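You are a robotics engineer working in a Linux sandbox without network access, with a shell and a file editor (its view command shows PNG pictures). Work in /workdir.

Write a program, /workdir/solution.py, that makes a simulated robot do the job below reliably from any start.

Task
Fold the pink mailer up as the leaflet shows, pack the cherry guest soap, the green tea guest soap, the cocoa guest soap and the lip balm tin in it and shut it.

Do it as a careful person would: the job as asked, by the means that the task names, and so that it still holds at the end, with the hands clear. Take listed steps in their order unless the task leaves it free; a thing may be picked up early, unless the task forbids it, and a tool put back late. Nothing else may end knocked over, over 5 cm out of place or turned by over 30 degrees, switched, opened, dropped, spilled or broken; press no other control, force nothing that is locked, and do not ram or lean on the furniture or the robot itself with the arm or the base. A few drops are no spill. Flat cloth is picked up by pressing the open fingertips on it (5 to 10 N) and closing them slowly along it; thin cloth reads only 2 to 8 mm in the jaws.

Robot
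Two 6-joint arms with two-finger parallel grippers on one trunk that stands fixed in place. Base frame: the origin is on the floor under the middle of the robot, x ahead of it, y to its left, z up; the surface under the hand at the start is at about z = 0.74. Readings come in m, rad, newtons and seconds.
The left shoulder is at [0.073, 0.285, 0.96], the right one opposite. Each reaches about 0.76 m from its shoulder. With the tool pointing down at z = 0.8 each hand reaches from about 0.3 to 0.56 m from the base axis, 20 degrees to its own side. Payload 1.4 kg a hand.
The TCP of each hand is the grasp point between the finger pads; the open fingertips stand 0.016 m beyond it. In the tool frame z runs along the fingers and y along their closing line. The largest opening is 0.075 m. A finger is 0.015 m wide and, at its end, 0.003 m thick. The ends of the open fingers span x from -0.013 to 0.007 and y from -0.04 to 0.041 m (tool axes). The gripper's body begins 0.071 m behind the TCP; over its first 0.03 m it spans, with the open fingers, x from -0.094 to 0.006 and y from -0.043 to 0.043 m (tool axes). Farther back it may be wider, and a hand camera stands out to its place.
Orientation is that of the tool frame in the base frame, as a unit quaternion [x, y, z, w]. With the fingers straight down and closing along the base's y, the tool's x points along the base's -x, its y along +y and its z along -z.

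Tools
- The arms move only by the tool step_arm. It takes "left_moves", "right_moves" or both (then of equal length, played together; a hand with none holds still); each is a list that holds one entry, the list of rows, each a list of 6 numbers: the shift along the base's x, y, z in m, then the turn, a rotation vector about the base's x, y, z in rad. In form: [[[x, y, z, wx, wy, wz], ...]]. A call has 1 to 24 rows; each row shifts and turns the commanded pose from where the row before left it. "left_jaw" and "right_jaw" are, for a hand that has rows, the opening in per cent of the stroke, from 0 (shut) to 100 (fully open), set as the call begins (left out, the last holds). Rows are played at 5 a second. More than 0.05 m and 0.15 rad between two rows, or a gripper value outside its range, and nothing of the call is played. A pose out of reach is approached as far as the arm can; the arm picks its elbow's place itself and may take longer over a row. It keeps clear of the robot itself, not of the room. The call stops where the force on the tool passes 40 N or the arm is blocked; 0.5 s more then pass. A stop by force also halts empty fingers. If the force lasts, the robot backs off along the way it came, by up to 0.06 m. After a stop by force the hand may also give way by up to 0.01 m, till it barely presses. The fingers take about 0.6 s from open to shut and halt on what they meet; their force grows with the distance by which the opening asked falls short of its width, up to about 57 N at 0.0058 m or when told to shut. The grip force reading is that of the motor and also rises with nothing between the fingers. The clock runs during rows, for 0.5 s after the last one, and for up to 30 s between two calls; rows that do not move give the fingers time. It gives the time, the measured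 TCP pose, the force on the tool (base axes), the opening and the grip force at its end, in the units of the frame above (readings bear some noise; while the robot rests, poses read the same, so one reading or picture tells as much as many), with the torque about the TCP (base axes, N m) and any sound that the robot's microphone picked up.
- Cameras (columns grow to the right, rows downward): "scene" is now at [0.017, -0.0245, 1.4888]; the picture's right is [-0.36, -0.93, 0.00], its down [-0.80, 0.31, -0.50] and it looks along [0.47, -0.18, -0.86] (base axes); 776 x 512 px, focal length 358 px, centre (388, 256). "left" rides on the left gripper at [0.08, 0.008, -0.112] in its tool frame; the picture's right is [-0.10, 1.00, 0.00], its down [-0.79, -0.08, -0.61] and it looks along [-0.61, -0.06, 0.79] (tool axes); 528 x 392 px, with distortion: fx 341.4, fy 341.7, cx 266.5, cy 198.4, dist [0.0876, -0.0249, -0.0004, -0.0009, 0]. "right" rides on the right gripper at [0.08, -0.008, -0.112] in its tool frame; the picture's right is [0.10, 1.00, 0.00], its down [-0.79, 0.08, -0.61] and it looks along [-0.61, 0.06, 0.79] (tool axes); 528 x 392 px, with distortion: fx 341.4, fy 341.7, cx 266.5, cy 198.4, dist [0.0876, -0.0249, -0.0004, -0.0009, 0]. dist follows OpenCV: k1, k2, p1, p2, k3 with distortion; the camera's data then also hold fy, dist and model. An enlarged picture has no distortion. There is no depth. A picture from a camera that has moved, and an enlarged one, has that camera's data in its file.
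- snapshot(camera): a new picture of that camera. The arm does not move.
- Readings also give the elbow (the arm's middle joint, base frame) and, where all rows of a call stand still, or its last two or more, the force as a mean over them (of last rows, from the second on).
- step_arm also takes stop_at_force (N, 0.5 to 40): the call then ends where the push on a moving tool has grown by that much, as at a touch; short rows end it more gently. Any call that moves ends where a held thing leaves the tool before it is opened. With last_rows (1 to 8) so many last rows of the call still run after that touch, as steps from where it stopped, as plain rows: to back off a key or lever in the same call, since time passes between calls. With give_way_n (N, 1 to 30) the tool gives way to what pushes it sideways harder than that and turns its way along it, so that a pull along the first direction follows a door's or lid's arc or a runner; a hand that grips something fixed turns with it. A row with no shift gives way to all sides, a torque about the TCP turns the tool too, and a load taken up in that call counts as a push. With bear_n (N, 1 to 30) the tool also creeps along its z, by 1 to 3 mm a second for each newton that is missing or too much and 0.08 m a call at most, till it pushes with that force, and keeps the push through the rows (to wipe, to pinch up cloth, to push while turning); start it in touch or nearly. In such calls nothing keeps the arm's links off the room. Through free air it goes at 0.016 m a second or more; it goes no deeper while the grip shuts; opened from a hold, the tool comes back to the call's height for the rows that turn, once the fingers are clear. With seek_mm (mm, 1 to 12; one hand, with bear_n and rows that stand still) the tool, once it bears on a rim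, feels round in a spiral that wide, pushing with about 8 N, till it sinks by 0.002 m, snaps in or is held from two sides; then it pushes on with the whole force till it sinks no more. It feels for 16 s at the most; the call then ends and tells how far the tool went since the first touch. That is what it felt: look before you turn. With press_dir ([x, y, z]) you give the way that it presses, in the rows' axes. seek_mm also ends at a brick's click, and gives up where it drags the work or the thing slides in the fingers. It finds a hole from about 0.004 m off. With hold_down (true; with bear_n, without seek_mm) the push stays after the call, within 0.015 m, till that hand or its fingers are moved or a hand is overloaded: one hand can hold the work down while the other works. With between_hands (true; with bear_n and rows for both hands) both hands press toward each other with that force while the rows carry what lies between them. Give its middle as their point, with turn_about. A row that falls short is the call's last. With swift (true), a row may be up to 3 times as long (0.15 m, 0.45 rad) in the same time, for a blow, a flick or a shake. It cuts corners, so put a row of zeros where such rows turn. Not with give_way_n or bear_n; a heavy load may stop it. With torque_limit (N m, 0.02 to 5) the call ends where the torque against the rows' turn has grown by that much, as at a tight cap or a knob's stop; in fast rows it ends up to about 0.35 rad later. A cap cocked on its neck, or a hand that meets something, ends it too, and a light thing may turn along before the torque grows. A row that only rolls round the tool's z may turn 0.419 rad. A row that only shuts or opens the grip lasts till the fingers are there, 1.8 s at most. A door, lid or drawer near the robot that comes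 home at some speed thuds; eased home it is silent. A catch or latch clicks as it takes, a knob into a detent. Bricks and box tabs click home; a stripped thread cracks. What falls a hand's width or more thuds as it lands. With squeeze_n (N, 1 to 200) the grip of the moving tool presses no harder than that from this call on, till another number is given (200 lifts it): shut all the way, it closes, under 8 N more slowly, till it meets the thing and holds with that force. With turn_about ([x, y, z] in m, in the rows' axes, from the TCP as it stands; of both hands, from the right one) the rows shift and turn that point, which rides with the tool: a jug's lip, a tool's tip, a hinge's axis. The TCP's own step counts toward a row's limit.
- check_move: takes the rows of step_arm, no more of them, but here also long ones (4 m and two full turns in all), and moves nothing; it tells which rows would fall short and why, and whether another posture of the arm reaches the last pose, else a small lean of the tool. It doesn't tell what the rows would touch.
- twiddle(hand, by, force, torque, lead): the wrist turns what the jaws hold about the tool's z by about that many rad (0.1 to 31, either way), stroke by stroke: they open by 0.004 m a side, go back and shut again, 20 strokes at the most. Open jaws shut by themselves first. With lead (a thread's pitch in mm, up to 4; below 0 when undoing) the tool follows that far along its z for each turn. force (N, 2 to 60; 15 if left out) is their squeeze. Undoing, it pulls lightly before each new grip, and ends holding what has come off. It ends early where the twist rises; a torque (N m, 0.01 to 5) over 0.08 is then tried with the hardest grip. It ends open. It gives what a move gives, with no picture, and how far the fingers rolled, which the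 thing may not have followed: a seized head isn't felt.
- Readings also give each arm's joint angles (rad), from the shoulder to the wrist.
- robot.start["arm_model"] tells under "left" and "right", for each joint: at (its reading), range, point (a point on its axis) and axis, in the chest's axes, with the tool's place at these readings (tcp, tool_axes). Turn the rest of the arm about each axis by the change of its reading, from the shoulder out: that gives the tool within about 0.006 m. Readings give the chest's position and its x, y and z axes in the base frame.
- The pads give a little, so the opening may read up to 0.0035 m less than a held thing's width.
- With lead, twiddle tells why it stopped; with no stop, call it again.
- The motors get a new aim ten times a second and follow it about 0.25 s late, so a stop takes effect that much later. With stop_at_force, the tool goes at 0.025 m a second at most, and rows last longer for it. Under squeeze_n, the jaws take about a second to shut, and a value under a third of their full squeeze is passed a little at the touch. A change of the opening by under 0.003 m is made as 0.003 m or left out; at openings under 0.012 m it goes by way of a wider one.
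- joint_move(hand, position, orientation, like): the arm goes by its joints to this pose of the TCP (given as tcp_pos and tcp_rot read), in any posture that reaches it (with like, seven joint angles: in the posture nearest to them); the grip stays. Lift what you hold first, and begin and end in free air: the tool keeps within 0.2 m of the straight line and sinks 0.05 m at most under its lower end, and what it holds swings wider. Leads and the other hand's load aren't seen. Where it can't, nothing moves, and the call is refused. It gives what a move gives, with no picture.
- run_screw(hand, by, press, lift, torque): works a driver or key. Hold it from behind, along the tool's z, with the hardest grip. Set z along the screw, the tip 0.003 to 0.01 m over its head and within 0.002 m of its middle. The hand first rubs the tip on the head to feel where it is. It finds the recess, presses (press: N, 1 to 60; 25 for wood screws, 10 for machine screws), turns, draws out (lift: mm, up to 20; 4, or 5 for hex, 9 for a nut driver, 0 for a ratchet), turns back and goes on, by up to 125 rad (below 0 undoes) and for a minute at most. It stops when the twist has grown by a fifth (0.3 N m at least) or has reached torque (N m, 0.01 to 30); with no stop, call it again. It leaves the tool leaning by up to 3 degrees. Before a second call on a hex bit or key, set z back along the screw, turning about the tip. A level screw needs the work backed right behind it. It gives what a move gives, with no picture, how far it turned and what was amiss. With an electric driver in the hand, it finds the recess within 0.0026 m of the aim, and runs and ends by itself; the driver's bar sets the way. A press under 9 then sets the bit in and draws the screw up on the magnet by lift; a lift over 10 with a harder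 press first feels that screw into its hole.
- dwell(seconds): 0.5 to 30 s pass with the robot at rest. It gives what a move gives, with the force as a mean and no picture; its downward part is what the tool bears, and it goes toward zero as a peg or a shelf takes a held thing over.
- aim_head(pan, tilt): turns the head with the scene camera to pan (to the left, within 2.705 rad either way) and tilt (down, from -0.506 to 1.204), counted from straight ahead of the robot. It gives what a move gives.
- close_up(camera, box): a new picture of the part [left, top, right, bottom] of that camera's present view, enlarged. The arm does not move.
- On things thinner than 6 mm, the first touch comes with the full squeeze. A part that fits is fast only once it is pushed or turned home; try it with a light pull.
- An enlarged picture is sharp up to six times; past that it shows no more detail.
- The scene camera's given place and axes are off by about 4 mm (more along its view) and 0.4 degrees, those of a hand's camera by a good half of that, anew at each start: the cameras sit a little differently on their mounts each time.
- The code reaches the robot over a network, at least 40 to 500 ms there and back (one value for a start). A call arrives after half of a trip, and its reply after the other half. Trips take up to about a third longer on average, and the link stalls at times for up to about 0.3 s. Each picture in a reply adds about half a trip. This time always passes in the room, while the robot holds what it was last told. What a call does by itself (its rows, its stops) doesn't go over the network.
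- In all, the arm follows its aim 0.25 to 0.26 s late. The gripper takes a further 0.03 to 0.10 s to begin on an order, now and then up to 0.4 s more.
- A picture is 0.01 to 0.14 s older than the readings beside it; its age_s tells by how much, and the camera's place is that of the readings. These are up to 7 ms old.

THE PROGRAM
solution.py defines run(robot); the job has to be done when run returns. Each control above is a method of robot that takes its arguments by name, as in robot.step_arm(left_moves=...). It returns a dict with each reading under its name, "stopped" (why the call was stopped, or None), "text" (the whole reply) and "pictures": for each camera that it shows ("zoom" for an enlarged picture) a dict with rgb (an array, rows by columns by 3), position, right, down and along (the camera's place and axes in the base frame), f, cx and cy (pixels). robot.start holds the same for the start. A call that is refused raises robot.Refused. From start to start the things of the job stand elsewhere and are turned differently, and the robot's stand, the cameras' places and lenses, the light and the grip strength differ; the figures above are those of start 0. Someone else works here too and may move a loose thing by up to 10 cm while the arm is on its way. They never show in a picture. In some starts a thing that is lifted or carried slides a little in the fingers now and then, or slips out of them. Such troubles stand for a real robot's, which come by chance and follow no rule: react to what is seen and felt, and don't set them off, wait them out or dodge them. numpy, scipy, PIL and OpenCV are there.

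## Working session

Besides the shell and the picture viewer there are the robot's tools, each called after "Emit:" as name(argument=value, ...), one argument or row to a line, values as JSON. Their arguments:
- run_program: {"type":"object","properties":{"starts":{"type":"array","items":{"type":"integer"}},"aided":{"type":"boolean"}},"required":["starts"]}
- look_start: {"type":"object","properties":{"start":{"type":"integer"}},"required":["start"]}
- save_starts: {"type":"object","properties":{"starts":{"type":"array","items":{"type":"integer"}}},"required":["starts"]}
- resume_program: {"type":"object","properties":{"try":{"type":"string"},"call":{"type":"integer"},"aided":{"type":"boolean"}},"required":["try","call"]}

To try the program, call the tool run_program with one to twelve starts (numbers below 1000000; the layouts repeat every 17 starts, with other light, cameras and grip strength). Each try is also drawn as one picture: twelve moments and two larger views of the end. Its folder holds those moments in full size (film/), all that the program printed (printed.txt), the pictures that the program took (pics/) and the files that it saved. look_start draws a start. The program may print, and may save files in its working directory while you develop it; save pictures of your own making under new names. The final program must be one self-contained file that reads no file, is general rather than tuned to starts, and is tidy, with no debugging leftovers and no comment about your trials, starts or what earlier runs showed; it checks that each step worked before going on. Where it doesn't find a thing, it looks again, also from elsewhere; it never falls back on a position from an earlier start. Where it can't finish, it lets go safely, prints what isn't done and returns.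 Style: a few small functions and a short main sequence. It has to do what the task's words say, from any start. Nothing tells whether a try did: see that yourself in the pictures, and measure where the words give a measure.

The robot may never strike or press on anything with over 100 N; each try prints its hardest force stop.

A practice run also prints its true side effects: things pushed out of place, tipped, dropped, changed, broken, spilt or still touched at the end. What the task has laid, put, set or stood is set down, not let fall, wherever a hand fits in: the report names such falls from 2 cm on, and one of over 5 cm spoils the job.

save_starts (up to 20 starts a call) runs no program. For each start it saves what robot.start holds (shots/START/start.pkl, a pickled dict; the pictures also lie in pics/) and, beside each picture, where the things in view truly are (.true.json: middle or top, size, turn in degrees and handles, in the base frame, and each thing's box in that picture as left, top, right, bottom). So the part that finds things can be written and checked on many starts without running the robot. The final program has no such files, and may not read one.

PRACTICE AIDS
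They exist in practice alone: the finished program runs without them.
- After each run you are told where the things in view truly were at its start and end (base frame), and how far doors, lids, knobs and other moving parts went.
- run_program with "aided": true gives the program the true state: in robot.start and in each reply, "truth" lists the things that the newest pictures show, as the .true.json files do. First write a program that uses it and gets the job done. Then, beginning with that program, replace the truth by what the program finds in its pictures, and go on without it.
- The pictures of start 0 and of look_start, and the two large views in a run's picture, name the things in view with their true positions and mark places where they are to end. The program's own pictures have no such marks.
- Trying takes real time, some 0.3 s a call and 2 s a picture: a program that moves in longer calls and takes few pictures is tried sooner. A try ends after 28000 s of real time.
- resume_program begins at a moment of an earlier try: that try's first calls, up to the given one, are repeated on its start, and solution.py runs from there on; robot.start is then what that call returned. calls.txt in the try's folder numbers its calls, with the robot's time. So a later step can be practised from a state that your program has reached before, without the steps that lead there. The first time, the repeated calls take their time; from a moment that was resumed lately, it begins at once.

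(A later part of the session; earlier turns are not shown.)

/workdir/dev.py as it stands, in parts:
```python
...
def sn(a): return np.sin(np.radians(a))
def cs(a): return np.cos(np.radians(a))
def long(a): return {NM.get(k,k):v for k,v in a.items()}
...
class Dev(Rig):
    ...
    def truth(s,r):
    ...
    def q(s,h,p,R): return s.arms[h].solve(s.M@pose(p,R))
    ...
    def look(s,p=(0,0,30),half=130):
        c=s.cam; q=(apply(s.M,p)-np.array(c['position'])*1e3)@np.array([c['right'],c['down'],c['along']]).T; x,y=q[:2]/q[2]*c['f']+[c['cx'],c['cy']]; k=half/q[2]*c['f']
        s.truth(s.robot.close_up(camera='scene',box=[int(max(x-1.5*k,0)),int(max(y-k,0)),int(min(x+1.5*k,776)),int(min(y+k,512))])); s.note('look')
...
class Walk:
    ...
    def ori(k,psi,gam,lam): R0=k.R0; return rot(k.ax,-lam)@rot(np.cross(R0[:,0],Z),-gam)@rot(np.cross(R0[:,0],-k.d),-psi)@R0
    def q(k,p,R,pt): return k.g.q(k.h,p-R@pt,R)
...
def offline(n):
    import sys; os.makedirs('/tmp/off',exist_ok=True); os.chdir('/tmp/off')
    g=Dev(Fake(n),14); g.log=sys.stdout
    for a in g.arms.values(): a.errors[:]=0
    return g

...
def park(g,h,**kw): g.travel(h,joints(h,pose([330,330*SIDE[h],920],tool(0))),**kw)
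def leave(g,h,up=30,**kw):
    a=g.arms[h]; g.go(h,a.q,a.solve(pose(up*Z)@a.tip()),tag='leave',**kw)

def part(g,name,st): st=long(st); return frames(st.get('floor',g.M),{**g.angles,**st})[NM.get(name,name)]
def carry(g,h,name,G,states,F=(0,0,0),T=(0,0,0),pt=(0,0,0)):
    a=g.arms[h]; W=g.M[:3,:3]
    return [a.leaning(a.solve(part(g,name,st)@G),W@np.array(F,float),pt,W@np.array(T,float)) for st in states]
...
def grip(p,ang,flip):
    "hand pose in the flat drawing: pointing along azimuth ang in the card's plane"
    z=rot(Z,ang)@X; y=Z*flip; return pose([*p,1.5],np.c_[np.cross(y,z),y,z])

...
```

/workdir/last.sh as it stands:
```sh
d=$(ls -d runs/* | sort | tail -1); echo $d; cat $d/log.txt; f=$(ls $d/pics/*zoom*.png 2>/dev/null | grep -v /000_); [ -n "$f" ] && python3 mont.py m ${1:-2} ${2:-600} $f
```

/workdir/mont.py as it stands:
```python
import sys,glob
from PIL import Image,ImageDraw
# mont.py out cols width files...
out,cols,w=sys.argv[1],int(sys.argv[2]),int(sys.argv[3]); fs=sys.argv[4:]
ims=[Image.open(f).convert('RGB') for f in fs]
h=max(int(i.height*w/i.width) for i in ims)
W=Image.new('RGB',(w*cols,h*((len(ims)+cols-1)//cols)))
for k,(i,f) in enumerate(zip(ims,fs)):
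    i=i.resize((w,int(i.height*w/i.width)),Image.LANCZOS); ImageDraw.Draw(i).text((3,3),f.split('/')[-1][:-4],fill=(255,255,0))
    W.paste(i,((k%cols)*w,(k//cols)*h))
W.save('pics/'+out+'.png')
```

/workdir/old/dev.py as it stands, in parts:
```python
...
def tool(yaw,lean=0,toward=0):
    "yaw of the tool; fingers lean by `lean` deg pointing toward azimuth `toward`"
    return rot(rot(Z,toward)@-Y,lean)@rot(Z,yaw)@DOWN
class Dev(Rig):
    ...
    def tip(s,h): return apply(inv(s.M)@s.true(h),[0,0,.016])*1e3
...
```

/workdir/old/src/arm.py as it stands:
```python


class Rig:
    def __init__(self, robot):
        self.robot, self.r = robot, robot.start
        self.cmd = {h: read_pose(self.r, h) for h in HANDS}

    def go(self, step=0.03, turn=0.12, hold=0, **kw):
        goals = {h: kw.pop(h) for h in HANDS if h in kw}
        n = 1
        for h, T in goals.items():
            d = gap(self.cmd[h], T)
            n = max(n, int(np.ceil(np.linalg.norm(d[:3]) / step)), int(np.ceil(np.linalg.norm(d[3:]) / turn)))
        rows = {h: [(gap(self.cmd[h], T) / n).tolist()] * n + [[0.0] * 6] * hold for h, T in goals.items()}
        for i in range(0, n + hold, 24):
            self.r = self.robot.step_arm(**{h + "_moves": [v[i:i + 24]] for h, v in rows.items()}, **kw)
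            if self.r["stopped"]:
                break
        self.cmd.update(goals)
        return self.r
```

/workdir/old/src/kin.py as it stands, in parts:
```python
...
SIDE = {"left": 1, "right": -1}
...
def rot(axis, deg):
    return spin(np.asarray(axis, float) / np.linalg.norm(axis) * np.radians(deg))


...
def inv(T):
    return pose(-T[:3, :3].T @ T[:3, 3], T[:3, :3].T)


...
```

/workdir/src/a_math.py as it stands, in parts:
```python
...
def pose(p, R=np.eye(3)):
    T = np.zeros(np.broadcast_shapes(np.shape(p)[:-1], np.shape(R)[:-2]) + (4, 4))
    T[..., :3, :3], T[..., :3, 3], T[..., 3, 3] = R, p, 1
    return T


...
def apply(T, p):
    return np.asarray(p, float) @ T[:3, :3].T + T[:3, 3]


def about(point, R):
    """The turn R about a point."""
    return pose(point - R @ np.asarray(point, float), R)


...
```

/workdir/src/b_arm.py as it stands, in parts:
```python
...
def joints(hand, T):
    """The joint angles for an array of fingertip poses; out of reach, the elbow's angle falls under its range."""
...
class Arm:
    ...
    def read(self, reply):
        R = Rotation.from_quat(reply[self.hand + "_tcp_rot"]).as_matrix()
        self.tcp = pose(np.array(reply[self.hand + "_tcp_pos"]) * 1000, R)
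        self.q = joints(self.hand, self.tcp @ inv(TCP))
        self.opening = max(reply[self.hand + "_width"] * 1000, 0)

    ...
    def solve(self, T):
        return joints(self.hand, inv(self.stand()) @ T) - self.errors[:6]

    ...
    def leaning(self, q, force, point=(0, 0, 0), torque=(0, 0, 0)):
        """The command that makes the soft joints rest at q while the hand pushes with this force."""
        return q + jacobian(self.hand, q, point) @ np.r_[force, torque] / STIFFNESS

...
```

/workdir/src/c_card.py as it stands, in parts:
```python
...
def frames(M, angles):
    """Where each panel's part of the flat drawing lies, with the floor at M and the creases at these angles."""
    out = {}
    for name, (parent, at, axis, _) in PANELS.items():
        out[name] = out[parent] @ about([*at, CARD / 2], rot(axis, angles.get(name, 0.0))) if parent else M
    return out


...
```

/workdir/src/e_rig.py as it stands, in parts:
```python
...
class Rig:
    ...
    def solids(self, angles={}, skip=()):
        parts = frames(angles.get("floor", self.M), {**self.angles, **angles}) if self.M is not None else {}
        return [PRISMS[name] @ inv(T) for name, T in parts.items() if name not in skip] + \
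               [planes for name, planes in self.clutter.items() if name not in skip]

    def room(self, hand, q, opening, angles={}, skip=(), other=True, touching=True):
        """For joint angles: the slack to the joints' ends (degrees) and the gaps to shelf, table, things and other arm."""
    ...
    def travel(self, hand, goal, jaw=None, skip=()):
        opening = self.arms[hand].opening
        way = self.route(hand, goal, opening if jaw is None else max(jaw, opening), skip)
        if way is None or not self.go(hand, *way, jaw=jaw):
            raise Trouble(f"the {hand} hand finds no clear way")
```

Emit:
resume_program(
  try="runs/050_start14",
  call=37,
  aided=true,
)

```text
start 14: the program ran to its end; ended at 90 s after 19 calls; force stops 0; side effects: mailer is still touched; picture: runs/053_start14/film.png
truly, at the start (base frame, m): pink mailer middle [0.412, -0.109, 0.741], turned -109.0 degrees; cherry guest soap middle [0.509, 0.232, 0.757], turned 64.0 degrees; pink mailer inside top [0.416, -0.11, 0.743], turned -109.0 degrees; green tea guest soap middle [0.419, 0.276, 0.757], turned 64.0 degrees; cocoa guest soap middle [0.371, -0.4, 0.757], turned -90.0 degrees; lip balm tin middle [0.471, -0.4, 0.757], turned -90.0 degrees; pink mailer right outer wall middle [0.367, -0.236, 0.741], turned to 0.0 degrees (shut 90.0, open 0.0); pink mailer right wall top middle [0.356, -0.269, 0.741], turned to 0.0 degrees (shut 90.0, open 0.0); pink mailer right inner wall middle [0.344, -0.302, 0.741], turned to 0.0 degrees (shut 90.0, open 0.0); pink mailer right back ear middle [0.458, -0.261, 0.741], turned to 0.0 degrees (shut 90.0, open 0.0); pink mailer right front ear middle [0.28, -0.199, 0.741], turned to -0.0 degrees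 (shut 90.0, open 0.0); sample board middle [0.421, -0.4, 0.744], turned -90.0 degrees; pink mailer back wall middle [0.502, -0.14, 0.741], turned to -0.0 degrees (shut 90.0, open 0.0); pink mailer front wall middle [0.322, -0.077, 0.741], turned to 0.0 degrees (shut 90.0, open 0.0); pink mailer right lid wing middle [0.554, -0.281, 0.741], turned to 0.0 degrees (shut 90.0, open 0.0); pink mailer left front ear middle [0.365, 0.044, 0.741], turned to -0.0 degrees (shut 90.0, open 0.0)
truly, at the end (base frame, m): pink mailer middle [0.437, -0.109, 0.741], turned -126.0 degrees; cherry guest soap middle [0.509, 0.232, 0.757], turned 64.0 degrees; pink mailer inside top [0.44, -0.112, 0.743], turned -126.0 degrees; green tea guest soap middle [0.419, 0.276, 0.757], turned 64.0 degrees; cocoa guest soap middle [0.371, -0.4, 0.757], turned -90.0 degrees; lip balm tin middle [0.471, -0.4, 0.757], turned -90.0 degrees; pink mailer front wall middle [0.367, -0.058, 0.763], turned to 44.2 degrees (shut 90.0, open 0.0); pink mailer right outer wall middle [0.357, -0.218, 0.742], turned to 0.3 degrees (shut 90.0, open 0.0); pink mailer right back ear middle [0.431, -0.264, 0.761], turned to 0.0 degrees (shut 90.0, open 0.0); pink mailer right wall top middle [0.337, -0.246, 0.742], turned to -0.0 degrees (shut 90.0, open 0.0); pink mailer back wall middle [0.508, -0.161, 0.762], turned to 39.9 degrees (shut 90.0, open 0.0); pink mailer left front ear middle [0.444, 0.045, 0.763], turned to -0.0 degrees (shut 90.0, open 0.0); pink mailer right inner wall middle [0.316, -0.274, 0.742], turned to -0.0 degrees (shut 90.0, open 0.0); pink mailer right front ear middle [0.292, -0.162, 0.763], turned to -0.0 degrees (shut 90.0, open 0.0); pink mailer right lid wing middle [0.499, -0.298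, 0.823], turned to 0.1 degrees (shut 90.0, open 0.0); pink mailer lid middle [0.566, -0.204, 0.822], turned to 0.0 degrees (shut 90.0, open 0.0)
truly, parts that move: pink mailer right outer wall turns from 90 (shut) to 0 (open) degrees: 0 at the start, 0 to 0.5 on the way, 0.3 at the end; pink mailer right wall top turns from 90 (shut) to 0 (open) degrees: 0 at the start, 0 to 0 on the way, -0 at the end; pink mailer right inner wall turns from 90 (shut) to 0 (open) degrees: 0 at the start, 0 to 0 on the way, -0 at the end; pink mailer right back ear turns from 90 (shut) to 0 (open) degrees: 0 at the start, 0 to 0 on the way, 0 at the end; pink mailer right front ear turns from 90 (shut) to 0 (open) degrees: -0 at the start, -0 to -0 on the way, -0 at the end; pink mailer back wall turns from 90 (shut) to 0 (open) degrees: -0 at the start, -0 to 40.4 on the way, 39.9 at the end; pink mailer front wall turns from 90 (shut) to 0 (open) degrees: 0 at the start, 0 to 99.4 on the way, 44.2 at the end; pink mailer right lid wing turns from 90 (shut) to 0 (open) degrees: 0 at the start, 0 to 0.1 on the way, 0.1 at the end
```

```bash
cd /workdir; sh last.sh 2 600
```

```text
runs/053_start14
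38  l[-59.3  42.   33.1] P[-0.5  0.4 -0.8] w2.2/59 F=99.4 M([0.404, -0.107, 0.742], -109.0, 0)
   holder right [ 45. -80.] lean 20 toward 40 lag 0.06 [56.5 93.7 33.6 27.  48.1] 0.3s
39  r[ 47.9 -81.3  30.6] P[ 0.   1.2 -2.5] 
40  r[ 46.2 -82.1  10.4] P[ 0.2  1.5 -3.6] 
41  r[ 42.7 -84.3   2.9] P[ 0.6  1.4 -6.6]  M([0.404, -0.107, 0.741], -109.0, 0)
42 press r[ 42.3 -86.    1.7] P[ -0.    0.3 -14.9] 
43  l[-41.5  47.1  33.9] P[ 2.  -0.6  0.9] w25.5/1 F=90.8 lo=0.2 M([0.412, -0.107, 0.742], -113.0, 0)
44 pk125 l[-20.3  46.8  44.5] P[ 1.9 -0.5  0.5] w25.5/1 F=94.1 B=40 M([0.427, -0.107, 0.741], -121.0, 0)
45 back l[-73.2  42.8  40.8] P[ 0.2 -1.  -2. ] w25.3/0 F=54.1
46 rest l[-77.7  42.7  38. ] P[-0.1 -0.7 -1.6] w25.3/0 F=48.2
47 pk145 l[-14.5  43.9  30.7] P[ 2.3 -0.2 -1.9] w25.5/2 F=91.4 ro=0.3 M([0.437, -0.109, 0.741], -126.0, 0)
48 back l[-66.4  42.7  42.9] P[-0.3  0.1  0.3] w25.3/0 F=51.1
49 rest l[-71.1  41.5  40.9] P[-0.3  0.  -0.2] w25.3/0 F=46.5
50 pk160 l[-1.5 45.9 12.1] P[-0.2 -0.   0.5] w25.3/0 
51 back l[-62.4  44.2  43.9] P[-0.2 -0.1  0.8] w25.3/0 F=44.5
52 rest l[-69.4  43.9  42.7] P[-0.  -0.3  0.1] w25.3/0 
53 pk172 l[-5.  46.1  4.3] P[-0.6  0.2  1.4] w25.3/0 
54 back l[-58.1  42.7  44.8] P[-0.  -0.   0.8] w25.3/0 
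55 rest l[-64.5  43.5  44.1] P[ 0.1 -0.4 -0.1] w25.3/0 
56 look  
```

```bash
cd /workdir; cat > solution.py <<'E'
exec(open('/workdir/dev.py').read())
def run(robot):
    g=Dev(robot,14,('046_start14',12)); h='left'; o='right'; arm=g.arms[h]; M0=g.M=pose([412,-109,740],rot(Z,-19)); g.frozen=1
    up=lambda b,f:{'floor':g.M@about([64,0,1.5],rot(Y,b)),'F':f,'B':b}
    G=inv(part(g,'F',up(g.angles['back'],g.angles['front'])))@arm.tip()
    g.go(h,*carry(g,h,'F',G,[up(b,f) for b,f in ((25,30),(8,55))],F=[0,0,-1],T=[0,150,0]),*carry(g,h,'F',G,[up(0,70)],F=[0,0,-3],T=[0,200,0]),tag='fold')
    R=g.M[:3,:3].T@(part(g,'F',up(0,68))@G)[:3,:3]; pt=np.array([0,-15*np.sign(R[0,1]),0])
    def at(f,r=50,F=0): 
        p=apply(frames(np.eye(4),{'front':f})['front'],[-64-r,25,-.5]); return arm.leaning(g.q(h,p-R@pt,R),g.M[:3,:3]@[sn(f),0,cs(f)]*F,pt)
    for f in (90,130,170): print(g.room(h,at(f),30),file=g.log)
    g.go(h,at(68,42,2),jaw=30,rest=1); last=68
    for pk in (70,100,130,150,175):
        g.go(h,*[at(f,50,3) for f in np.linspace(last,pk,6)],step=15,rest=1,tag=f'pk{pk}'); pk=g.angles['front']
        g.go(h,*[at(f,50) for f in np.linspace(pk,pk*.55,5)],step=15,tag='back'); last=pk*.4; g.go(h,at(last,50),rest=1,tag='rest')
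    g.look((0,0,90),190)
E
```

```text
(no output)
```

Emit:
resume_program(
  try="runs/046_start14",
  call=12,
  aided=true,
)

```text
start 14: the program ran to its end; ended at 59 s after 18 calls; force stops 0; side effects: mailer front is still touched; mailer back is still touched; picture: runs/054_start14/film.png
truly, at the start (base frame, m): pink mailer middle [0.412, -0.109, 0.741], turned -109.0 degrees; cherry guest soap middle [0.509, 0.232, 0.757], turned 64.0 degrees; pink mailer inside top [0.416, -0.11, 0.743], turned -109.0 degrees; green tea guest soap middle [0.419, 0.276, 0.757], turned 64.0 degrees; cocoa guest soap middle [0.371, -0.4, 0.757], turned -90.0 degrees; lip balm tin middle [0.471, -0.4, 0.757], turned -90.0 degrees; pink mailer right outer wall middle [0.367, -0.236, 0.741], turned to 0.0 degrees (shut 90.0, open 0.0); pink mailer right wall top middle [0.356, -0.269, 0.741], turned to 0.0 degrees (shut 90.0, open 0.0); pink mailer right inner wall middle [0.344, -0.302, 0.741], turned to 0.0 degrees (shut 90.0, open 0.0); pink mailer right back ear middle [0.458, -0.261, 0.741], turned to 0.0 degrees (shut 90.0, open 0.0); pink mailer right front ear middle [0.28, -0.199, 0.741], turned to -0.0 degrees (shut 90.0, open 0.0); sample board middle [0.421, -0.4, 0.744], turned -90.0 degrees; pink mailer back wall middle [0.502, -0.14, 0.741], turned to -0.0 degrees (shut 90.0, open 0.0); pink mailer front wall middle [0.322, -0.077, 0.741], turned to 0.0 degrees (shut 90.0, open 0.0); pink mailer right lid wing middle [0.554, -0.281, 0.741], turned to 0.0 degrees (shut 90.0, open 0.0); pink mailer left front ear middle [0.365, 0.044, 0.741], turned to -0.0 degrees (shut 90.0, open 0.0)
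truly, at the end (base frame, m): pink mailer middle [0.412, -0.109, 0.753], turned -109.0 degrees; cherry guest soap middle [0.509, 0.232, 0.757], turned 64.0 degrees; pink mailer inside top [0.416, -0.11, 0.754], turned -109.0 degrees; green tea guest soap middle [0.419, 0.276, 0.757], turned 64.0 degrees; cocoa guest soap middle [0.371, -0.4, 0.757], turned -90.0 degrees; lip balm tin middle [0.471, -0.4, 0.757], turned -90.0 degrees; pink mailer back wall middle [0.501, -0.14, 0.741], turned to 10.2 degrees (shut 90.0, open 0.0); pink mailer front wall middle [0.331, -0.081, 0.786], turned to 33.5 degrees (shut 90.0, open 0.0); pink mailer lid middle [0.59, -0.171, 0.742], turned to 0.4 degrees (shut 90.0, open 0.0); pink mailer left front ear middle [0.374, 0.041, 0.785], turned to -1.2 degrees (shut 90.0, open 0.0); pink mailer right back ear middle [0.457, -0.261, 0.742], turned to 0.0 degrees (shut 90.0, open 0.0); pink mailer left back ear middle [0.542, -0.018, 0.742], turned to 0.0 degrees (shut 90.0, open 0.0); pink mailer left outer wall middle [0.457, 0.018, 0.754], turned to 2.1 degrees (shut 90.0, open 0.0); pink mailer right lid wing middle [0.553, -0.281, 0.742], turned to 0.0 degrees (shut 90.0, open 0.0); pink mailer left lid wing middle [0.629, -0.063, 0.742], turned to 0.0 degrees (shut 90.0, open 0.0); pink mailer right front ear middle [0.289, -0.202, 0.785], turned to -1.3 degrees (shut 90.0, open 0.0)
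truly, parts that move: pink mailer right outer wall turns from 90 (shut) to 0 (open) degrees: 0 at the start, 0 to 1.3 on the way, 1.3 at the end; pink mailer right wall top turns from 90 (shut) to 0 (open) degrees: 0 at the start, 0 to 0 on the way, 0 at the end; pink mailer right inner wall turns from 90 (shut) to 0 (open) degrees: 0 at the start, 0 to 0 on the way, 0 at the end; pink mailer right back ear turns from 90 (shut) to 0 (open) degrees: 0 at the start, 0 to 0 on the way, 0 at the end; pink mailer right front ear turns from 90 (shut) to 0 (open) degrees: -0 at the start, -1.3 to -0 on the way, -1.3 at the end; pink mailer back wall turns from 90 (shut) to 0 (open) degrees: -0 at the start, -0 to 46.8 on the way, 10.2 at the end; pink mailer front wall turns from 90 (shut) to 0 (open) degrees: 0 at the start, 0 to 70.9 on the way, 33.5 at the end; pink mailer right lid wing turns from 90 (shut) to 0 (open) degrees: 0 at the start, 0 to 0 on the way, 0 at the end
```

```bash
cd /workdir; sh last.sh 2 600
```

```text
runs/054_start14
13 fold l[-76.4  40.6  32.5] P[-1.3  0.2 -2.5] w2.2/60 B=1.4 F=67.5 M([0.412, -0.109, 0.743], -109.0, 1)
[ 56.8  81.6  77.8  17.7 103.7]
[ 54.9 111.4  67.4  29.4  74.2]
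[ 53.9 128.4  38.5  25.2  60.3]
14  l[-63.2  29.7  46.3] P[0.4 0.  2.2] w30.3/1 B=16.2 F=36.5 lo=2 M([0.414, -0.11, 0.76], -109.0, 16)
15 pk70 l[-56.   26.9  58.3] P[-1.4  1.1  4.3] w30.3/1 B=20 M([0.415, -0.11, 0.764], -109.0, 20)
16 back l[-91.9  25.   29.7] P[ 1.1 -0.8 -2.4] w30.3/1 B=9.4 F=29.7 M([0.412, -0.109, 0.752], -109.0, 9)
17 rest l[-93.1  24.8  26.8] P[ 1.7 -1.1 -3.3] w30.3/0 B=8.2 M([0.412, -0.109, 0.751], -109.0, 8)
18 pk100 l[-38.7  21.6  63.3] P[ 2.   0.4 -0.6] w30.4/0 B=25.5 F=38.8 M([0.417, -0.111, 0.769], -109.0, 26)
19 back l[-92.2  25.6  29.2] P[ 0.7 -0.6 -1.5] w30.3/0 B=9.2 F=29.6 M([0.412, -0.109, 0.752], -109.0, 9)
20 rest l[-93.3  25.3  26.9] P[ 1.2 -0.9 -2.7] w30.3/0 B=8.3 M([0.412, -0.109, 0.751], -109.0, 8)
21 pk130 l[-38.6  25.7  41.3] P[ 4.7 -0.6 -2.9] w30.4/1 B=20.3 F=47.7 M([0.415, -0.11, 0.764], -109.0, 20)
22 back l[-92.   26.   28.5] P[-0.9  0.1  0.8] w30.3/0 B=9.1 F=29.4 M([0.412, -0.109, 0.752], -109.0, 9)
23 rest l[-93.   24.7  27.7] P[ 0.5 -0.6 -1.6] w30.3/0 B=8.6 M([0.412, -0.109, 0.751], -109.0, 9)
24 pk150 l[-44.4  26.6  17.2] P[ 5.4 -0.2 -2.6] w30.6/2 B=10 F=61.8 lfe=-1.1 M([0.412, -0.109, 0.753], -109.0, 10)
25 back l[-89.9  25.9  33.7] P[-0.3  0.2  0.8] w30.3/0 B=11.2 F=30.5 rfe=-1.3 M([0.412, -0.109, 0.754], -109.0, 11)
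26 rest l[-91.7  25.   31.1] P[ 0.2 -0.1 -0.7] w30.3/0 B=10 F=30 M([0.412, -0.109, 0.753], -109.0, 10)
27 pk175 l[-47.   25.7   3.9] P[ 7.7 -1.6 -8.3] w31.3/6 B=3.2 F=70.9 lo=0.8 M([0.411, -0.109, 0.745], -109.0, 3)
28 back l[-88.   26.4  35.3] P[-0.4  0.1  1.1] w30.3/1 B=11.6 F=34 lo=2.3 M([0.412, -0.109, 0.754], -109.0, 12)
29 rest l[-90.   25.7  31.9] P[ 0.4 -0.5 -0.7] w30.3/0 B=10.2 F=33.5 M([0.412, -0.109, 0.753], -109.0, 10)
30 look  
```

```bash
cd /workdir
cat > /tmp/t6.py <<'E'
exec(open('/workdir/dev.py').read())
g=offline(14); g.clutter={}; h='left'; arm=g.arms[h]
for gam,v in ((25,40),(35,40),(15,40)):
  G=grip((-96,v),-gam,1)
  print('gam',gam)
  for xc in (300,340,380,420):
    for yc in (-200,-100,0):
        row=''
        for yaw in range(-30,71,10):
            M=pose([xc,yc,740],rot(Z,yaw))@pose([-64,0,0])
            sts=[(60,5),(90,0),(110,-5),(130,-10),(150,-12),(168,-15)]
            q=np.array([arm.solve(frames(M@about([64,0,1.5],rot(Y,b)),{'front':f})['front']@G) for b,f in sts]); g.M=None
            m=g.room(h,q,3,other=False).min(0)
            row+=f'{max(min(m[0],m[1]/2,m[2]),-99):5.0f}'
        print(xc,yc,row)
E
python3 /tmp/t6.py
```

```text
gam 25
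300 -200   -99  -99  -99  -99  -99  -99  -99  -99  -99  -99  -99
300 -100   -99  -99  -99  -99  -99  -99  -30    2    4   -1  -99
300 0   -99  -99  -99  -99  -99  -99  -18    2    4    8   -2
340 -200   -99  -99  -99  -99  -99  -99  -99  -99  -99  -99  -99
340 -100   -99  -99  -99  -99  -99  -99  -99   16   18  -20  -99
340 0   -99  -99  -99  -99  -99  -99  -99   -3   18   22   18
380 -200   -99  -99  -99  -99  -99  -99  -99  -99  -99  -99  -99
380 -100   -99  -99  -99  -99  -99  -99  -99  -88   22  -54  -99
380 0   -99  -99  -99  -99  -99  -99  -99  -99   15   23   19
420 -200   -99  -99  -99  -99  -99  -99  -99  -99  -99  -99  -99
420 -100   -99  -99  -99  -99  -99  -99  -99  -99   15  -99  -99
420 0   -99  -99  -99  -99  -99  -99  -99  -99  -10   23   18
gam 35
300 -200   -99  -99  -99  -99  -99  -99   -0    0  -97  -99  -99
300 -100   -99  -99  -99  -99  -99  -99   -0    0    2    5  -20
300 0   -99  -99  -99  -99  -99  -99   -0    0    2    5  -10
340 -200   -99  -99  -99  -99  -99  -99  -23   12  -99  -99  -99
340 -100   -99  -99  -99  -99  -99  -99    0   12   12   12  -33
340 0   -99  -99  -99  -99  -99  -99  -33   12   12   12    7
380 -200   -99  -99  -99  -99  -99  -99  -99   12  -99  -99  -99
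380 -100   -99  -99  -99  -99  -99  -99  -99   12   12   12  -60
380 0   -99  -99  -99  -99  -99  -99  -99    9   12   12   12
420 -200   -99  -99  -99  -99  -99  -99  -99  -32  -99  -99  -99
420 -100   -99  -99  -99  -99  -99  -99  -99  -23   14   13  -99
420 0   -99  -99  -99  -99  -99  -99  -99  -99   14   13   14
gam 15
300 -200   -99  -99  -99  -99  -99  -99  -99  -99  -99  -99  -99
300 -100   -99  -99  -99  -99  -99  -99  -99    3   -4  -99  -99
300 0   -99  -99  -99  -99  -99  -99  -99   -7    6   10    4
340 -200   -99  -99  -99  -99  -99  -99  -99  -99  -99  -99  -99
340 -100   -99  -99  -99  -99  -99  -99  -99  -99  -32  -99  -99
340 0   -99  -99  -99  -99  -99  -99  -99  -97    4   15    4
380 -200   -99  -99  -99  -99  -99  -99  -99  -99  -99  -99  -99
380 -100   -99  -99  -99  -99  -99  -99  -99  -99  -74  -99  -99
380 0   -99  -99  -99  -99  -99  -99  -99  -99  -22   15    1
420 -200   -99  -99  -99  -99  -99  -99  -99  -99  -99  -99  -99
420 -100   -99  -99  -99  -99  -99  -99  -99  -99  -99  -99  -99
420 0   -99  -99  -99  -99  -99  -99  -99  -99  -99    7  -23
```

```bash
cd /workdir; cat > /tmp/t7.py <<'E'
exec(open('/workdir/dev.py').read())
L=[(.461,-.183,-96),(.461,.047,-68),(.305,-.045,-108),(.432,-.198,-74),(.362,-.065,-116),(.294,-.122,-90),(.466,-.187,-92),(.300,-.036,-110),(.317,-.068,-85),(.384,-.077,-68),(.471,-.100,-114),(.396,-.042,-115),(.326,.039,-133),(.373,-.160,-86),(.412,-.109,-109),(.446,-.094,-62),(.442,-.138,-94)]
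g=offline(14); g.clutter={}
def mm(h,q,w=3): 
    M=g.M; g.M=None; m=g.room(h,np.array(q),w,other=False).min(0); g.M=M; return max(min(m[0],m[1]/2),-99)
for n,(x,y,yaw) in enumerate(L):
    row=f'{n:2d} {x:.2f} {y:5.2f} {yaw+90:4d} '
    for h,s in SIDE.items():
        arm=g.arms[h]; M0=g.M=pose([max(x*1e3,410),y*1e3,740],rot(Z,yaw+90))
        G=grip((-96,s*40),-s*25,s)
        k=Walk(g,h,(-127,s*50),(-1,0),tool(-90*s),w=75)
        P=lambda M,b,f:arm.solve(frames(M@about([64,0,1.5],rot(Y,b)),{'front':f})['front']@G)
        row+=f'| {h[0]} cam {mm(h,[k.q(k.E,k.ori(8,0,9),k.L),k.q(k.E,k.ori(0,28,40),k.S)],75):4.0f} grip {mm(h,[P(M0,44,6)]):4.0f} '
        for dy,dyaw in ((0,0),(0,10)):
            best=(0,0)
            for du in range(-160,1,20):
                M=M0@pose([du,0,0],rot(Z,s*dyaw))
                for b in range(100,170,5):
                    if mm(h,[P(M,75,5),P(M,90,0),P(M,b,-15)])<8: break
                    best=max(best,(b,du))
            row+=f'b{best[0]:4d}@{best[1]:4d} '
    print(row)
E
python3 /tmp/t7.py
```

```text
 0 0.46 -0.18   -6 | l cam   -2 grip   55 b 100@-160 b 105@-160 | r cam    6 grip   23 b 120@-160 b 125@-160 
 1 0.46  0.05   22 | l cam    4 grip   45 b 130@-140 b 145@-160 | r cam   22 grip   40 b 105@-120 b 110@-140 
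 2 0.30 -0.04  -18 | l cam    6 grip   35 b 115@-160 b 120@-160 | r cam  -12 grip   26 b 135@-140 b 150@-160 
 3 0.43 -0.20   16 | l cam  -99 grip   38 b   0@   0 b 115@-160 | r cam   -3 grip    9 b 110@-120 b 115@-160 
 4 0.36 -0.07  -26 | l cam   11 grip   40 b 110@-140 b 115@-160 | r cam  -12 grip   18 b 145@-160 b 155@-160 
 5 0.29 -0.12    0 | l cam  -11 grip   31 b 115@-140 b 125@-160 | r cam  -11 grip   18 b 125@-160 b 130@-160 
 6 0.47 -0.19   -2 | l cam  -55 grip   57 b   0@   0 b 105@-160 | r cam    7 grip   25 b 115@-140 b 120@-140 
 7 0.30 -0.04  -20 | l cam    8 grip   36 b 115@-160 b 120@-160 | r cam  -12 grip   24 b 140@-160 b 150@-160 
 8 0.32 -0.07    5 | l cam  -12 grip   31 b 125@-160 b 135@-160 | r cam   -8 grip   23 b 120@-140 b 125@-140 
 9 0.38 -0.08   22 | l cam  -12 grip   22 b 140@-160 b 160@-160 | r cam    9 grip   26 b 115@-160 b 115@-120 
10 0.47 -0.10  -24 | l cam   29 grip   42 b 105@-160 b 105@-140 | r cam    9 grip   39 b 130@-140 b 140@-160 
11 0.40 -0.04  -25 | l cam   11 grip   39 b 110@-140 b 115@-140 | r cam  -12 grip   19 b 145@-160 b 155@-140 
12 0.33  0.04  -43 | l cam   -7 grip    3 b   0@   0 b 105@-100 | r cam  -12 grip    8 b 165@-120 b 165@ -20 
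13 0.37 -0.16    4 | l cam  -12 grip   31 b 110@-140 b 125@-160 | r cam   -9 grip   16 b 120@-140 b 125@-160 
14 0.41 -0.11  -19 | l cam    8 grip   37 b 110@-140 b 115@-160 | r cam  -12 grip   25 b 135@-160 b 145@-160 
15 0.45 -0.09   28 | l cam   -3 grip   33 b 135@-160 b 160@-160 | r cam    6 grip   13 b 105@-120 b 110@-140 
16 0.44 -0.14   -4 | l cam    6 grip   46 b 110@-160 b 115@-160 | r cam    0 grip   22 b 120@-140 b 125@-140 
```

```bash
cd /workdir
cat > solution.py <<'E'
exec(open('/workdir/dev.py').read())
def run(robot):
    g=Dev(robot,14,('049_start14',15)); h='left'; o='right'; arm=g.arms[h]; M0=pose([412,-109,740],rot(Z,-19)); g.frozen=1
    G=pickle.load(open('/workdir/G.pkl','rb')); pt=apply(inv(G),[-64,40,1.5])
    up=lambda b,f:{'floor':g.M@about([64,0,1.5],rot(Y,b)),'F':f,'B':b}
    g.M=M0@pose([-110,0,0]); solids=g.solids; st=up(35,8); g.solids=lambda a={},skip=():solids({**long(st),**a},skip); leave(g,o,40); park(g,o); g.solids=solids
    def sw(b,P,Mf=0,fmax=10):
        fs=np.arange(fmax,-100,-3); q=np.array(carry(g,h,'F',G,[up(b,f) for f in fs],F=[min(1.5,.4*P),0,-P],pt=pt,T=[0,Mf,0])); m=g.room(h,q,3,long(up(b,0)),['front'])
        i=np.argmax((m[:,0]>12)&(b+fs<=115)); print(b,fs[i],m[i],file=g.log); return q[i]
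    g.M=M0@pose([-150,0,0]); g.go(h,*carry(g,h,'F',G,[up(55,15)],F=[0,0,-2]),tag='shift')
    g.go(h,sw(75,8,100,12),sw(90,12,0,0),tag='b90')
    g.go(h,sw(110,10,-150),sw(125,8,-200),tag='b125')
    g.go(h,sw(140,6,-200),sw(155,5,-200),tag='b155')
    g.go(h,sw(168,5,-200),tag='b168'); g.look((130,0,60),190)
    g.go(h,sw(155,3),sw(140,3),sw(120,3),sw(100,2),sw(80,1,0,0),tag='b80')
    way=[]
    for b,f,u in ((62,0,-110),(44,10,-60),(25,35,-20),(8,60,-10)):
        g.M=M0@pose([u,0,0]); way+=carry(g,h,'F',G,[up(b,f)],F=[0,0,-1],T=[0,100,0])
    g.go(h,*way,*carry(g,h,'F',G,[{'F':f} for f in (80,90)],F=[0,0,-3],T=[0,150,0]),tag='fold')
    g.frozen=0; g.truth(g.reply); g.look((0,0,90),190)
    G=inv(part(g,'F',{}))@arm.tip(); print(G,file=g.log)
E
```

```text
(no output)
```

Emit:
resume_program(
  try="runs/049_start14",
  call=15,
  aided=true,
)

```text
start 14: the program ran to its end; ended at 45 s after 11 calls; force stops 0; side effects: mailer front is still touched; picture: runs/055_start14/film.png
truly, at the start (base frame, m): pink mailer middle [0.412, -0.109, 0.741], turned -109.0 degrees; cherry guest soap middle [0.509, 0.232, 0.757], turned 64.0 degrees; pink mailer inside top [0.416, -0.11, 0.743], turned -109.0 degrees; green tea guest soap middle [0.419, 0.276, 0.757], turned 64.0 degrees; cocoa guest soap middle [0.371, -0.4, 0.757], turned -90.0 degrees; lip balm tin middle [0.471, -0.4, 0.757], turned -90.0 degrees; pink mailer right outer wall middle [0.367, -0.236, 0.741], turned to 0.0 degrees (shut 90.0, open 0.0); pink mailer right wall top middle [0.356, -0.269, 0.741], turned to 0.0 degrees (shut 90.0, open 0.0); pink mailer right inner wall middle [0.344, -0.302, 0.741], turned to 0.0 degrees (shut 90.0, open 0.0); pink mailer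 right back ear middle [0.458, -0.261, 0.741], turned to 0.0 degrees (shut 90.0, open 0.0); pink mailer right front ear middle [0.28, -0.199, 0.741], turned to -0.0 degrees (shut 90.0, open 0.0); sample board middle [0.421, -0.4, 0.744], turned -90.0 degrees; pink mailer back wall middle [0.502, -0.14, 0.741], turned to -0.0 degrees (shut 90.0, open 0.0); pink mailer front wall middle [0.322, -0.077, 0.741], turned to 0.0 degrees (shut 90.0, open 0.0); pink mailer right lid wing middle [0.554, -0.281, 0.741], turned to 0.0 degrees (shut 90.0, open 0.0); pink mailer left front ear middle [0.365, 0.044, 0.741], turned to -0.0 degrees (shut 90.0, open 0.0)
truly, at the end (base frame, m): pink mailer middle [0.401, -0.104, 0.742], turned -109.0 degrees; cherry guest soap middle [0.509, 0.232, 0.757], turned 64.0 degrees; pink mailer inside top [0.405, -0.105, 0.743], turned -109.0 degrees; green tea guest soap middle [0.419, 0.276, 0.757], turned 64.0 degrees; cocoa guest soap middle [0.376, -0.41, 0.757], turned -98.0 degrees; lip balm tin middle [0.475, -0.424, 0.757], turned -98.0 degrees; pink mailer front wall middle [0.341, -0.083, 0.773], turned to 89.8 degrees (shut 90.0, open 0.0); pink mailer left front ear middle [0.382, 0.039, 0.772], turned to -0.0 degrees (shut 90.0, open 0.0); pink mailer left outer wall middle [0.445, 0.024, 0.742], turned to 0.7 degrees (shut 90.0, open 0.0); pink mailer left wall top middle [0.456, 0.057, 0.742], turned to -0.0 degrees (shut 90.0, open 0.0); pink mailer back wall middle [0.491, -0.134, 0.751], turned to 17.4 degrees (shut 90.0, open 0.0); pink mailer left inner wall middle [0.467, 0.09, 0.743], turned to -0.0 degrees (shut 90.0, open 0.0); pink mailer right front ear middle [0.299, -0.205, 0.772], turned to -0.0 degrees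 (shut 90.0, open 0.0); pink mailer left back ear middle [0.53, -0.012, 0.751], turned to 0.0 degrees (shut 90.0, open 0.0); pink mailer right inner wall middle [0.336, -0.297, 0.742], turned to -0.2 degrees (shut 90.0, open 0.0); pink mailer right outer wall middle [0.358, -0.232, 0.742], turned to 0.5 degrees (shut 90.0, open 0.0)
truly, parts that move: pink mailer right outer wall turns from 90 (shut) to 0 (open) degrees: 0 at the start, 0 to 1.3 on the way, 0.5 at the end; pink mailer right wall top turns from 90 (shut) to 0 (open) degrees: 0 at the start, -0.4 to 0 on the way, -0.4 at the end; pink mailer right inner wall turns from 90 (shut) to 0 (open) degrees: 0 at the start, -0.2 to 0 on the way, -0.2 at the end; pink mailer right back ear turns from 90 (shut) to 0 (open) degrees: 0 at the start, 0 to 1.3 on the way, 1.3 at the end; pink mailer right front ear turns from 90 (shut) to 0 (open) degrees: -0 at the start, -0 to -0 on the way, -0 at the end; pink mailer back wall turns from 90 (shut) to 0 (open) degrees: -0 at the start, -0 to 46.8 on the way, 17.4 at the end; pink mailer front wall turns from 90 (shut) to 0 (open) degrees: 0 at the start, 0 to 89.8 on the way, 89.8 at the end; pink mailer right lid wing turns from 90 (shut) to 0 (open) degrees: 0 at the start, 0 to 0.1 on the way, 0.1 at the end
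```

```bash
cd /workdir; sh last.sh 2 600
```

```text
runs/055_start14
16 leave r[193.5   1.2  46.6] P[ 0.3 -0.4  1.4]  M([0.321, -0.075, 0.777], -109.0, 32)
17  r[ 111.8 -233.7  178.2] P[-0.3 -0.7 -2.8] ro=0.6
18 shift l[-17.9  40.5 131.7] P[-2.9  1.1  1.6] w2.2/59 F=21.7 B=40.1 M([0.307, -0.072, 0.796], -109.0, 47)
75 12 [ 38.2 107.3 164.9  11.7 204.3]
90 0 [ 29.  135.2 155.2   6.4 192.5]
19 b90 l[ 58.4  48.1 134.6] P[-0.5  1.9  0.1] w2.2/60 F=45 B=42.7 M([0.369, -0.085, 0.796], -110.0, 46)
110 -14 [ 12.5 187.4 150.3  10.5 167.7]
125 -35 [ 20.2 191.4 141.4  25.4 166.6]
20 b125 l[145.8  45.2 126.7] P[ 0.2  0.6 -2.9] w2.2/59 B=39.9 M([0.454, -0.12, 0.791], -110.0, 43)
140 -53 [ 19.4 199.  125.4  40.3 166.8]
155 -68 [ 12.1 209.2 100.9  44.  171.1]
21 b155 l[182.6  41.8  85.9] P[ 0.1  1.1 -0.2] w2.2/59 F=61.3 lo=0.7 B=23.6 M([0.498, -0.141, 0.768], -111.0, 24)
168 -83 [ 18.4 207.7  73.1  43.8 182.3]
22 b168 l[196.3  41.9  62.9] P[ 1.2 -0.1 -4.5] w2.2/59 F=69.5 B=17.4 ro=-0 M([0.516, -0.147, 0.756], -110.0, 13)
23 look  
155 -71 [ 23.1 200.3 106.8  50.5 170.2]
140 -53 [ 18.9 201.4 135.8  48.8 162.6]
120 -29 [ 19.4 196.7 165.4  30.6 161.4]
100 -5 [ 17.9 178.1 183.8  24.1 168.9]
80 0 [ 47.4 119.5 186.1  24.7 199.9]
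24 b80 l[ 41.1  43.2 153.1] P[ 0.4 -0.2 -1.1] w2.2/58 F=41.3 rbe=1.3 M([0.363, -0.087, 0.821], -109.0, 39)
25 fold l[-66.4  42.8  33. ] P[-0.9  0.4 -0.7] w2.2/59 F=89.8 ro=0.5 M([0.401, -0.104, 0.742], -109.0, 0)
26 look  
[[  0.4   0.    0.9 -95.5]
 [  0.9   0.   -0.4  41.7]
 [ -0.    1.   -0.    1.3]
 [  0.    0.    0.    1. ]]
```

```bash
cd /workdir
cat > solution.py <<'E'
exec(open('/workdir/dev.py').read())
def run(robot):
    g=Dev(robot,14,('049_start14',23)); h='left'; o='right'; arm=g.arms[h]; M0=pose([412,-109,740],rot(Z,-19)); g.frozen=1
    G=pickle.load(open('/workdir/G.pkl','rb')); pt=apply(inv(G),[-64,40,1.5])
    up=lambda b,f:{'floor':g.M@about([64,0,1.5],rot(Y,b)),'F':f,'B':b}
    g.M=M0@pose([-108,0,0]); solids=g.solids
    def sw(b,P,Mf=0,fmax=10,H=0):
        fs=np.arange(fmax,-100,-3); q=np.array(carry(g,h,'F',G,[up(b,f) for f in fs],F=[H,0,-P],pt=pt,T=[0,Mf,0])); m=g.room(h,q,3,long(up(b,0)),['front'])
        i=np.argmax((m[:,0]>12)&(b+fs<=115)); print(b,fs[i],m[i],file=g.log); return q[i]
    g.go(h,sw(108,11,-200,-20,2),tag='press')
    a=g.arms[o]; T=a.tip(); g.go(o,a.q,a.solve(pose(g.M[:3,:3]@[5,-40,25])@T),a.solve(pose(g.M[:3,:3]@[0,-190,70])@T),tag='leave')
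    st=up(110,-20); g.solids=lambda a={},skip=():solids({**long(st),**a},skip); g.travel(o,joints(o,pose([300,-450,920],tool(0)))); g.solids=solids
    g.go(h,sw(125,8,-200,H=1),tag='b125')
    g.go(h,sw(140,6,-200),sw(155,5,-200),tag='b155')
    g.go(h,sw(168,5,-200),tag='b168'); g.look((130,0,60),190)
    g.go(h,sw(155,3),sw(140,3),sw(120,3),sw(100,2),sw(80,1,0,0),tag='b80')
    way=[]
    for b,f,u in ((62,0,-90),(44,10,-50),(25,35,-20),(8,60,-10)):
        g.M=M0@pose([u,0,0]); way+=carry(g,h,'F',G,[up(b,f)],F=[0,0,-1],T=[0,100,0])
    g.go(h,*way,*carry(g,h,'F',G,[{'F':f} for f in (80,90)],F=[0,0,-3],T=[0,150,0]),tag='fold')
    g.frozen=0; g.truth(g.reply); g.look((0,0,90),190)
    G=inv(part(g,'F',{}))@arm.tip(); print(G,file=g.log)
E
```

```text
(no output)
```

Emit:
resume_program(
  try="runs/049_start14",
  call=23,
  aided=true,
)

```text
start 14: the program ran to its end; ended at 55 s after 10 calls; force stops 0; side effects: mailer front is still touched; picture: runs/056_start14/film.png
truly, at the start (base frame, m): pink mailer middle [0.412, -0.109, 0.741], turned -109.0 degrees; cherry guest soap middle [0.509, 0.232, 0.757], turned 64.0 degrees; pink mailer inside top [0.416, -0.11, 0.743], turned -109.0 degrees; green tea guest soap middle [0.419, 0.276, 0.757], turned 64.0 degrees; cocoa guest soap middle [0.371, -0.4, 0.757], turned -90.0 degrees; lip balm tin middle [0.471, -0.4, 0.757], turned -90.0 degrees; pink mailer right outer wall middle [0.367, -0.236, 0.741], turned to 0.0 degrees (shut 90.0, open 0.0); pink mailer right wall top middle [0.356, -0.269, 0.741], turned to 0.0 degrees (shut 90.0, open 0.0); pink mailer right inner wall middle [0.344, -0.302, 0.741], turned to 0.0 degrees (shut 90.0, open 0.0); pink mailer right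 back ear middle [0.458, -0.261, 0.741], turned to 0.0 degrees (shut 90.0, open 0.0); pink mailer right front ear middle [0.28, -0.199, 0.741], turned to -0.0 degrees (shut 90.0, open 0.0); sample board middle [0.421, -0.4, 0.744], turned -90.0 degrees; pink mailer back wall middle [0.502, -0.14, 0.741], turned to -0.0 degrees (shut 90.0, open 0.0); pink mailer front wall middle [0.322, -0.077, 0.741], turned to 0.0 degrees (shut 90.0, open 0.0); pink mailer right lid wing middle [0.554, -0.281, 0.741], turned to 0.0 degrees (shut 90.0, open 0.0); pink mailer left front ear middle [0.365, 0.044, 0.741], turned to -0.0 degrees (shut 90.0, open 0.0)
truly, at the end (base frame, m): pink mailer middle [0.293, -0.067, 0.773], turned -110.0 degrees; cherry guest soap middle [0.509, 0.232, 0.757], turned 64.0 degrees; pink mailer inside top [0.289, -0.065, 0.773], turned -110.0 degrees; green tea guest soap middle [0.419, 0.276, 0.757], turned 64.0 degrees; cocoa guest soap middle [0.371, -0.4, 0.757], turned -90.0 degrees; lip balm tin middle [0.471, -0.4, 0.757], turned -90.0 degrees; pink mailer front wall middle [0.348, -0.087, 0.779], turned to -114.4 degrees (shut 90.0, open 0.0); pink mailer lid middle [0.323, -0.078, 0.741], turned to 62.9 degrees (shut 90.0, open 0.0); pink mailer left front ear middle [0.392, 0.034, 0.778], turned to 0.1 degrees (shut 90.0, open 0.0); pink mailer tuck flap middle [0.408, -0.109, 0.742], turned to 0.3 degrees (shut 90.0, open 0.0); pink mailer left outer wall middle [0.339, 0.06, 0.773], turned to -0.8 degrees (shut 90.0, open 0.0); pink mailer back wall middle [0.251, -0.052, 0.769], turned to 139.9 degrees (shut 90.0, open 0.0); pink mailer left wall top middle [0.351, 0.093, 0.774], turned to -0.0 degrees (shut 90.0, open 0.0); pink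 mailer left inner wall middle [0.363, 0.125, 0.774], turned to -0.0 degrees (shut 90.0, open 0.0); pink mailer right lid wing middle [0.285, -0.187, 0.742], turned to 0.1 degrees (shut 90.0, open 0.0); pink mailer right front ear middle [0.304, -0.208, 0.778], turned to -0.0 degrees (shut 90.0, open 0.0)
truly, parts that move: pink mailer right outer wall turns from 90 (shut) to 0 (open) degrees: 0 at the start, -0.2 to 0.8 on the way, -0.2 at the end; pink mailer right wall top turns from 90 (shut) to 0 (open) degrees: 0 at the start, 0 to 0 on the way, -0 at the end; pink mailer right inner wall turns from 90 (shut) to 0 (open) degrees: 0 at the start, 0 to 0 on the way, -0 at the end; pink mailer right back ear turns from 90 (shut) to 0 (open) degrees: 0 at the start, 0 to 0 on the way, 0 at the end; pink mailer right front ear turns from 90 (shut) to 0 (open) degrees: -0 at the start, -0 to -0 on the way, -0 at the end; pink mailer back wall turns from 90 (shut) to 0 (open) degrees: -0 at the start, -0 to 139.9 on the way, 139.9 at the end; pink mailer front wall turns from 90 (shut) to 0 (open) degrees: 0 at the start, -114.6 to 13.2 on the way, -114.4 at the end; pink mailer right lid wing turns from 90 (shut) to 0 (open) degrees: 0 at the start, 0 to 0.1 on the way, 0.1 at the end
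```

```bash
cd /workdir; sh last.sh 2 600
```

```text
runs/056_start14
108 -20 [ 17.1 195.7 145.8   8.9  34.8]
24 press l[102.8  44.6 155.1] P[ 2.4  0.3 -8.8] w2.2/59 F=-17.8 B=106.1 M([0.39, -0.099, 0.803], -109.0, 107)
25 leave r[ 191.9 -213.6   66.9] P[-0.2 -0.2 -0.6] F=-18.6 ro=-0.2 lo=-0.3 M([0.392, -0.1, 0.803], -109.0, 107)
26  r[ 120.1 -363.9  177.1] P[-0.4 -0.4 -0.3] F=-19.9 B=107.9 M([0.393, -0.1, 0.803], -109.0, 108)
125 -44 [ 23.4 197.2 134.2  29.9 286.3]
27 b125 l[136.1  44.  138.1] P[ 2.4 -0.8 -9.8] w2.2/60 F=-43 B=124.4 M([0.409, -0.106, 0.794], -109.0, 125)
140 -62 [ 22.9 202.1 115.4  37.  286.9]
155 -77 [ 16.  213.7  91.3  39.9 291.1]
28 b155 l[178.4  42.7 104. ] P[ 2.5 -1.7 -9.4] w2.2/59 F=-77.7 lo=-1.7 LID=16.4 B=138.5 lbe=-2.3 M([0.432, -0.114, 0.786], -109.0, 155)
168 -92 [ 21.5 204.5  62.1  38.4 299.9]
29 b168 l[196.2  41.1  79.5] P[  2.7  -2.2 -10.8] w2.2/59 F=-101.7 LID=35.4 lo=-1.1 B=139.6 lbe=-5 M([0.446, -0.118, 0.784], -109.0, 175)
30 look  F=-104 LID=37 lbe=-5.6 M([0.447, -0.119, 0.783], -109.0, 177)
155 -77 [ 15.7 216.2  99.5  47.  286.9]
140 -62 [ 22.3 207.2 128.3  47.5 281. ]
120 -35 [ 12.6 209.6 161.1  40.8 277.3]
100 -11 [ 18.5 198.2 182.4  23.8 281.8]
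80 0 [ 42.7 147.7 184.7  24.3 302.9]
31 b80 l[ 39.5  40.3 158.8] P[-0.1 -0.1 -1.3] w2.2/59 F=-36.4 B=106.5 lbe=-0.8 LID=13.7 M([0.327, -0.078, 0.81], -109.0, 116)
32 fold l[-57.2  40.8  39.4] P[-1.9  0.2 -1.2] w2.4/59 F=-114.6 LID=62.8 lw=0.5 B=139.9 lbe=-7.1 M([0.294, -0.067, 0.773], -110.0, 157)
33 look   M([0.293, -0.067, 0.773], -110.0, 157)
[[ -0.4  -0.4  -0.8 -32.4]
 [  0.9  -0.   -0.4  40.8]
 [  0.2  -0.9   0.3 -20.4]
 [  0.    0.    0.    1. ]]
```

```bash
cd /workdir
cat > solution.py <<'E'
exec(open('/workdir/dev.py').read())
def run(robot):
    g=Dev(robot,14,('056_start14',27)); h='left'; o='right'; arm=g.arms[h]; M0=pose([412,-109,740],rot(Z,-19)); g.frozen=1
    G=pickle.load(open('/workdir/G.pkl','rb')); pt=apply(inv(G),[-64,40,1.5])
    up=lambda b,f:{'floor':g.M@about([64,0,1.5],rot(Y,b)),'F':f,'B':b}
    g.M=M0@pose([-108,0,0]); solids=g.solids
    def sw(b,P,Mf=0,fmax=10,H=0):
        fs=np.arange(fmax,-100,-3); q=np.array(carry(g,h,'F',G,[up(b,f) for f in fs],F=[H,0,-P],pt=pt,T=[0,Mf,0])); m=g.room(h,q,3,long(up(b,0)),['front'])
        i=np.argmax((m[:,0]>10)&(b+fs<=115)); print(b,fs[i],m[i],file=g.log); return q[i]
    g.go(h,sw(143,8,-150,H=1),tag='b143',rest=1)
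    g.go(h,sw(125,2),sw(110,2,0,-25),tag='b110'); g.go(h,sw(90,2,0,-22),sw(70,2,0,-18),tag='b70')
    for b,f,u in ((55,-10,-80),(40,5,-50),(25,30,-20),(8,60,-10)):
        g.M=M0@pose([u,0,0]); q=carry(g,h,'F',G,[up(b,f)],F=[0,0,-2],T=[0,50,0]); print(g.room(h,q[0],3),file=g.log); g.go(h,*q)
    g.go(h,*carry(g,h,'F',G,[{'F':f} for f in (80,90)],F=[0,0,-3],T=[0,150,0]),tag='fold')
    g.frozen=0; g.truth(g.reply); g.look((0,0,90),190)
    G=inv(part(g,'F',{}))@arm.tip(); print(G,file=g.log)
E
```

```text
(no output)
```

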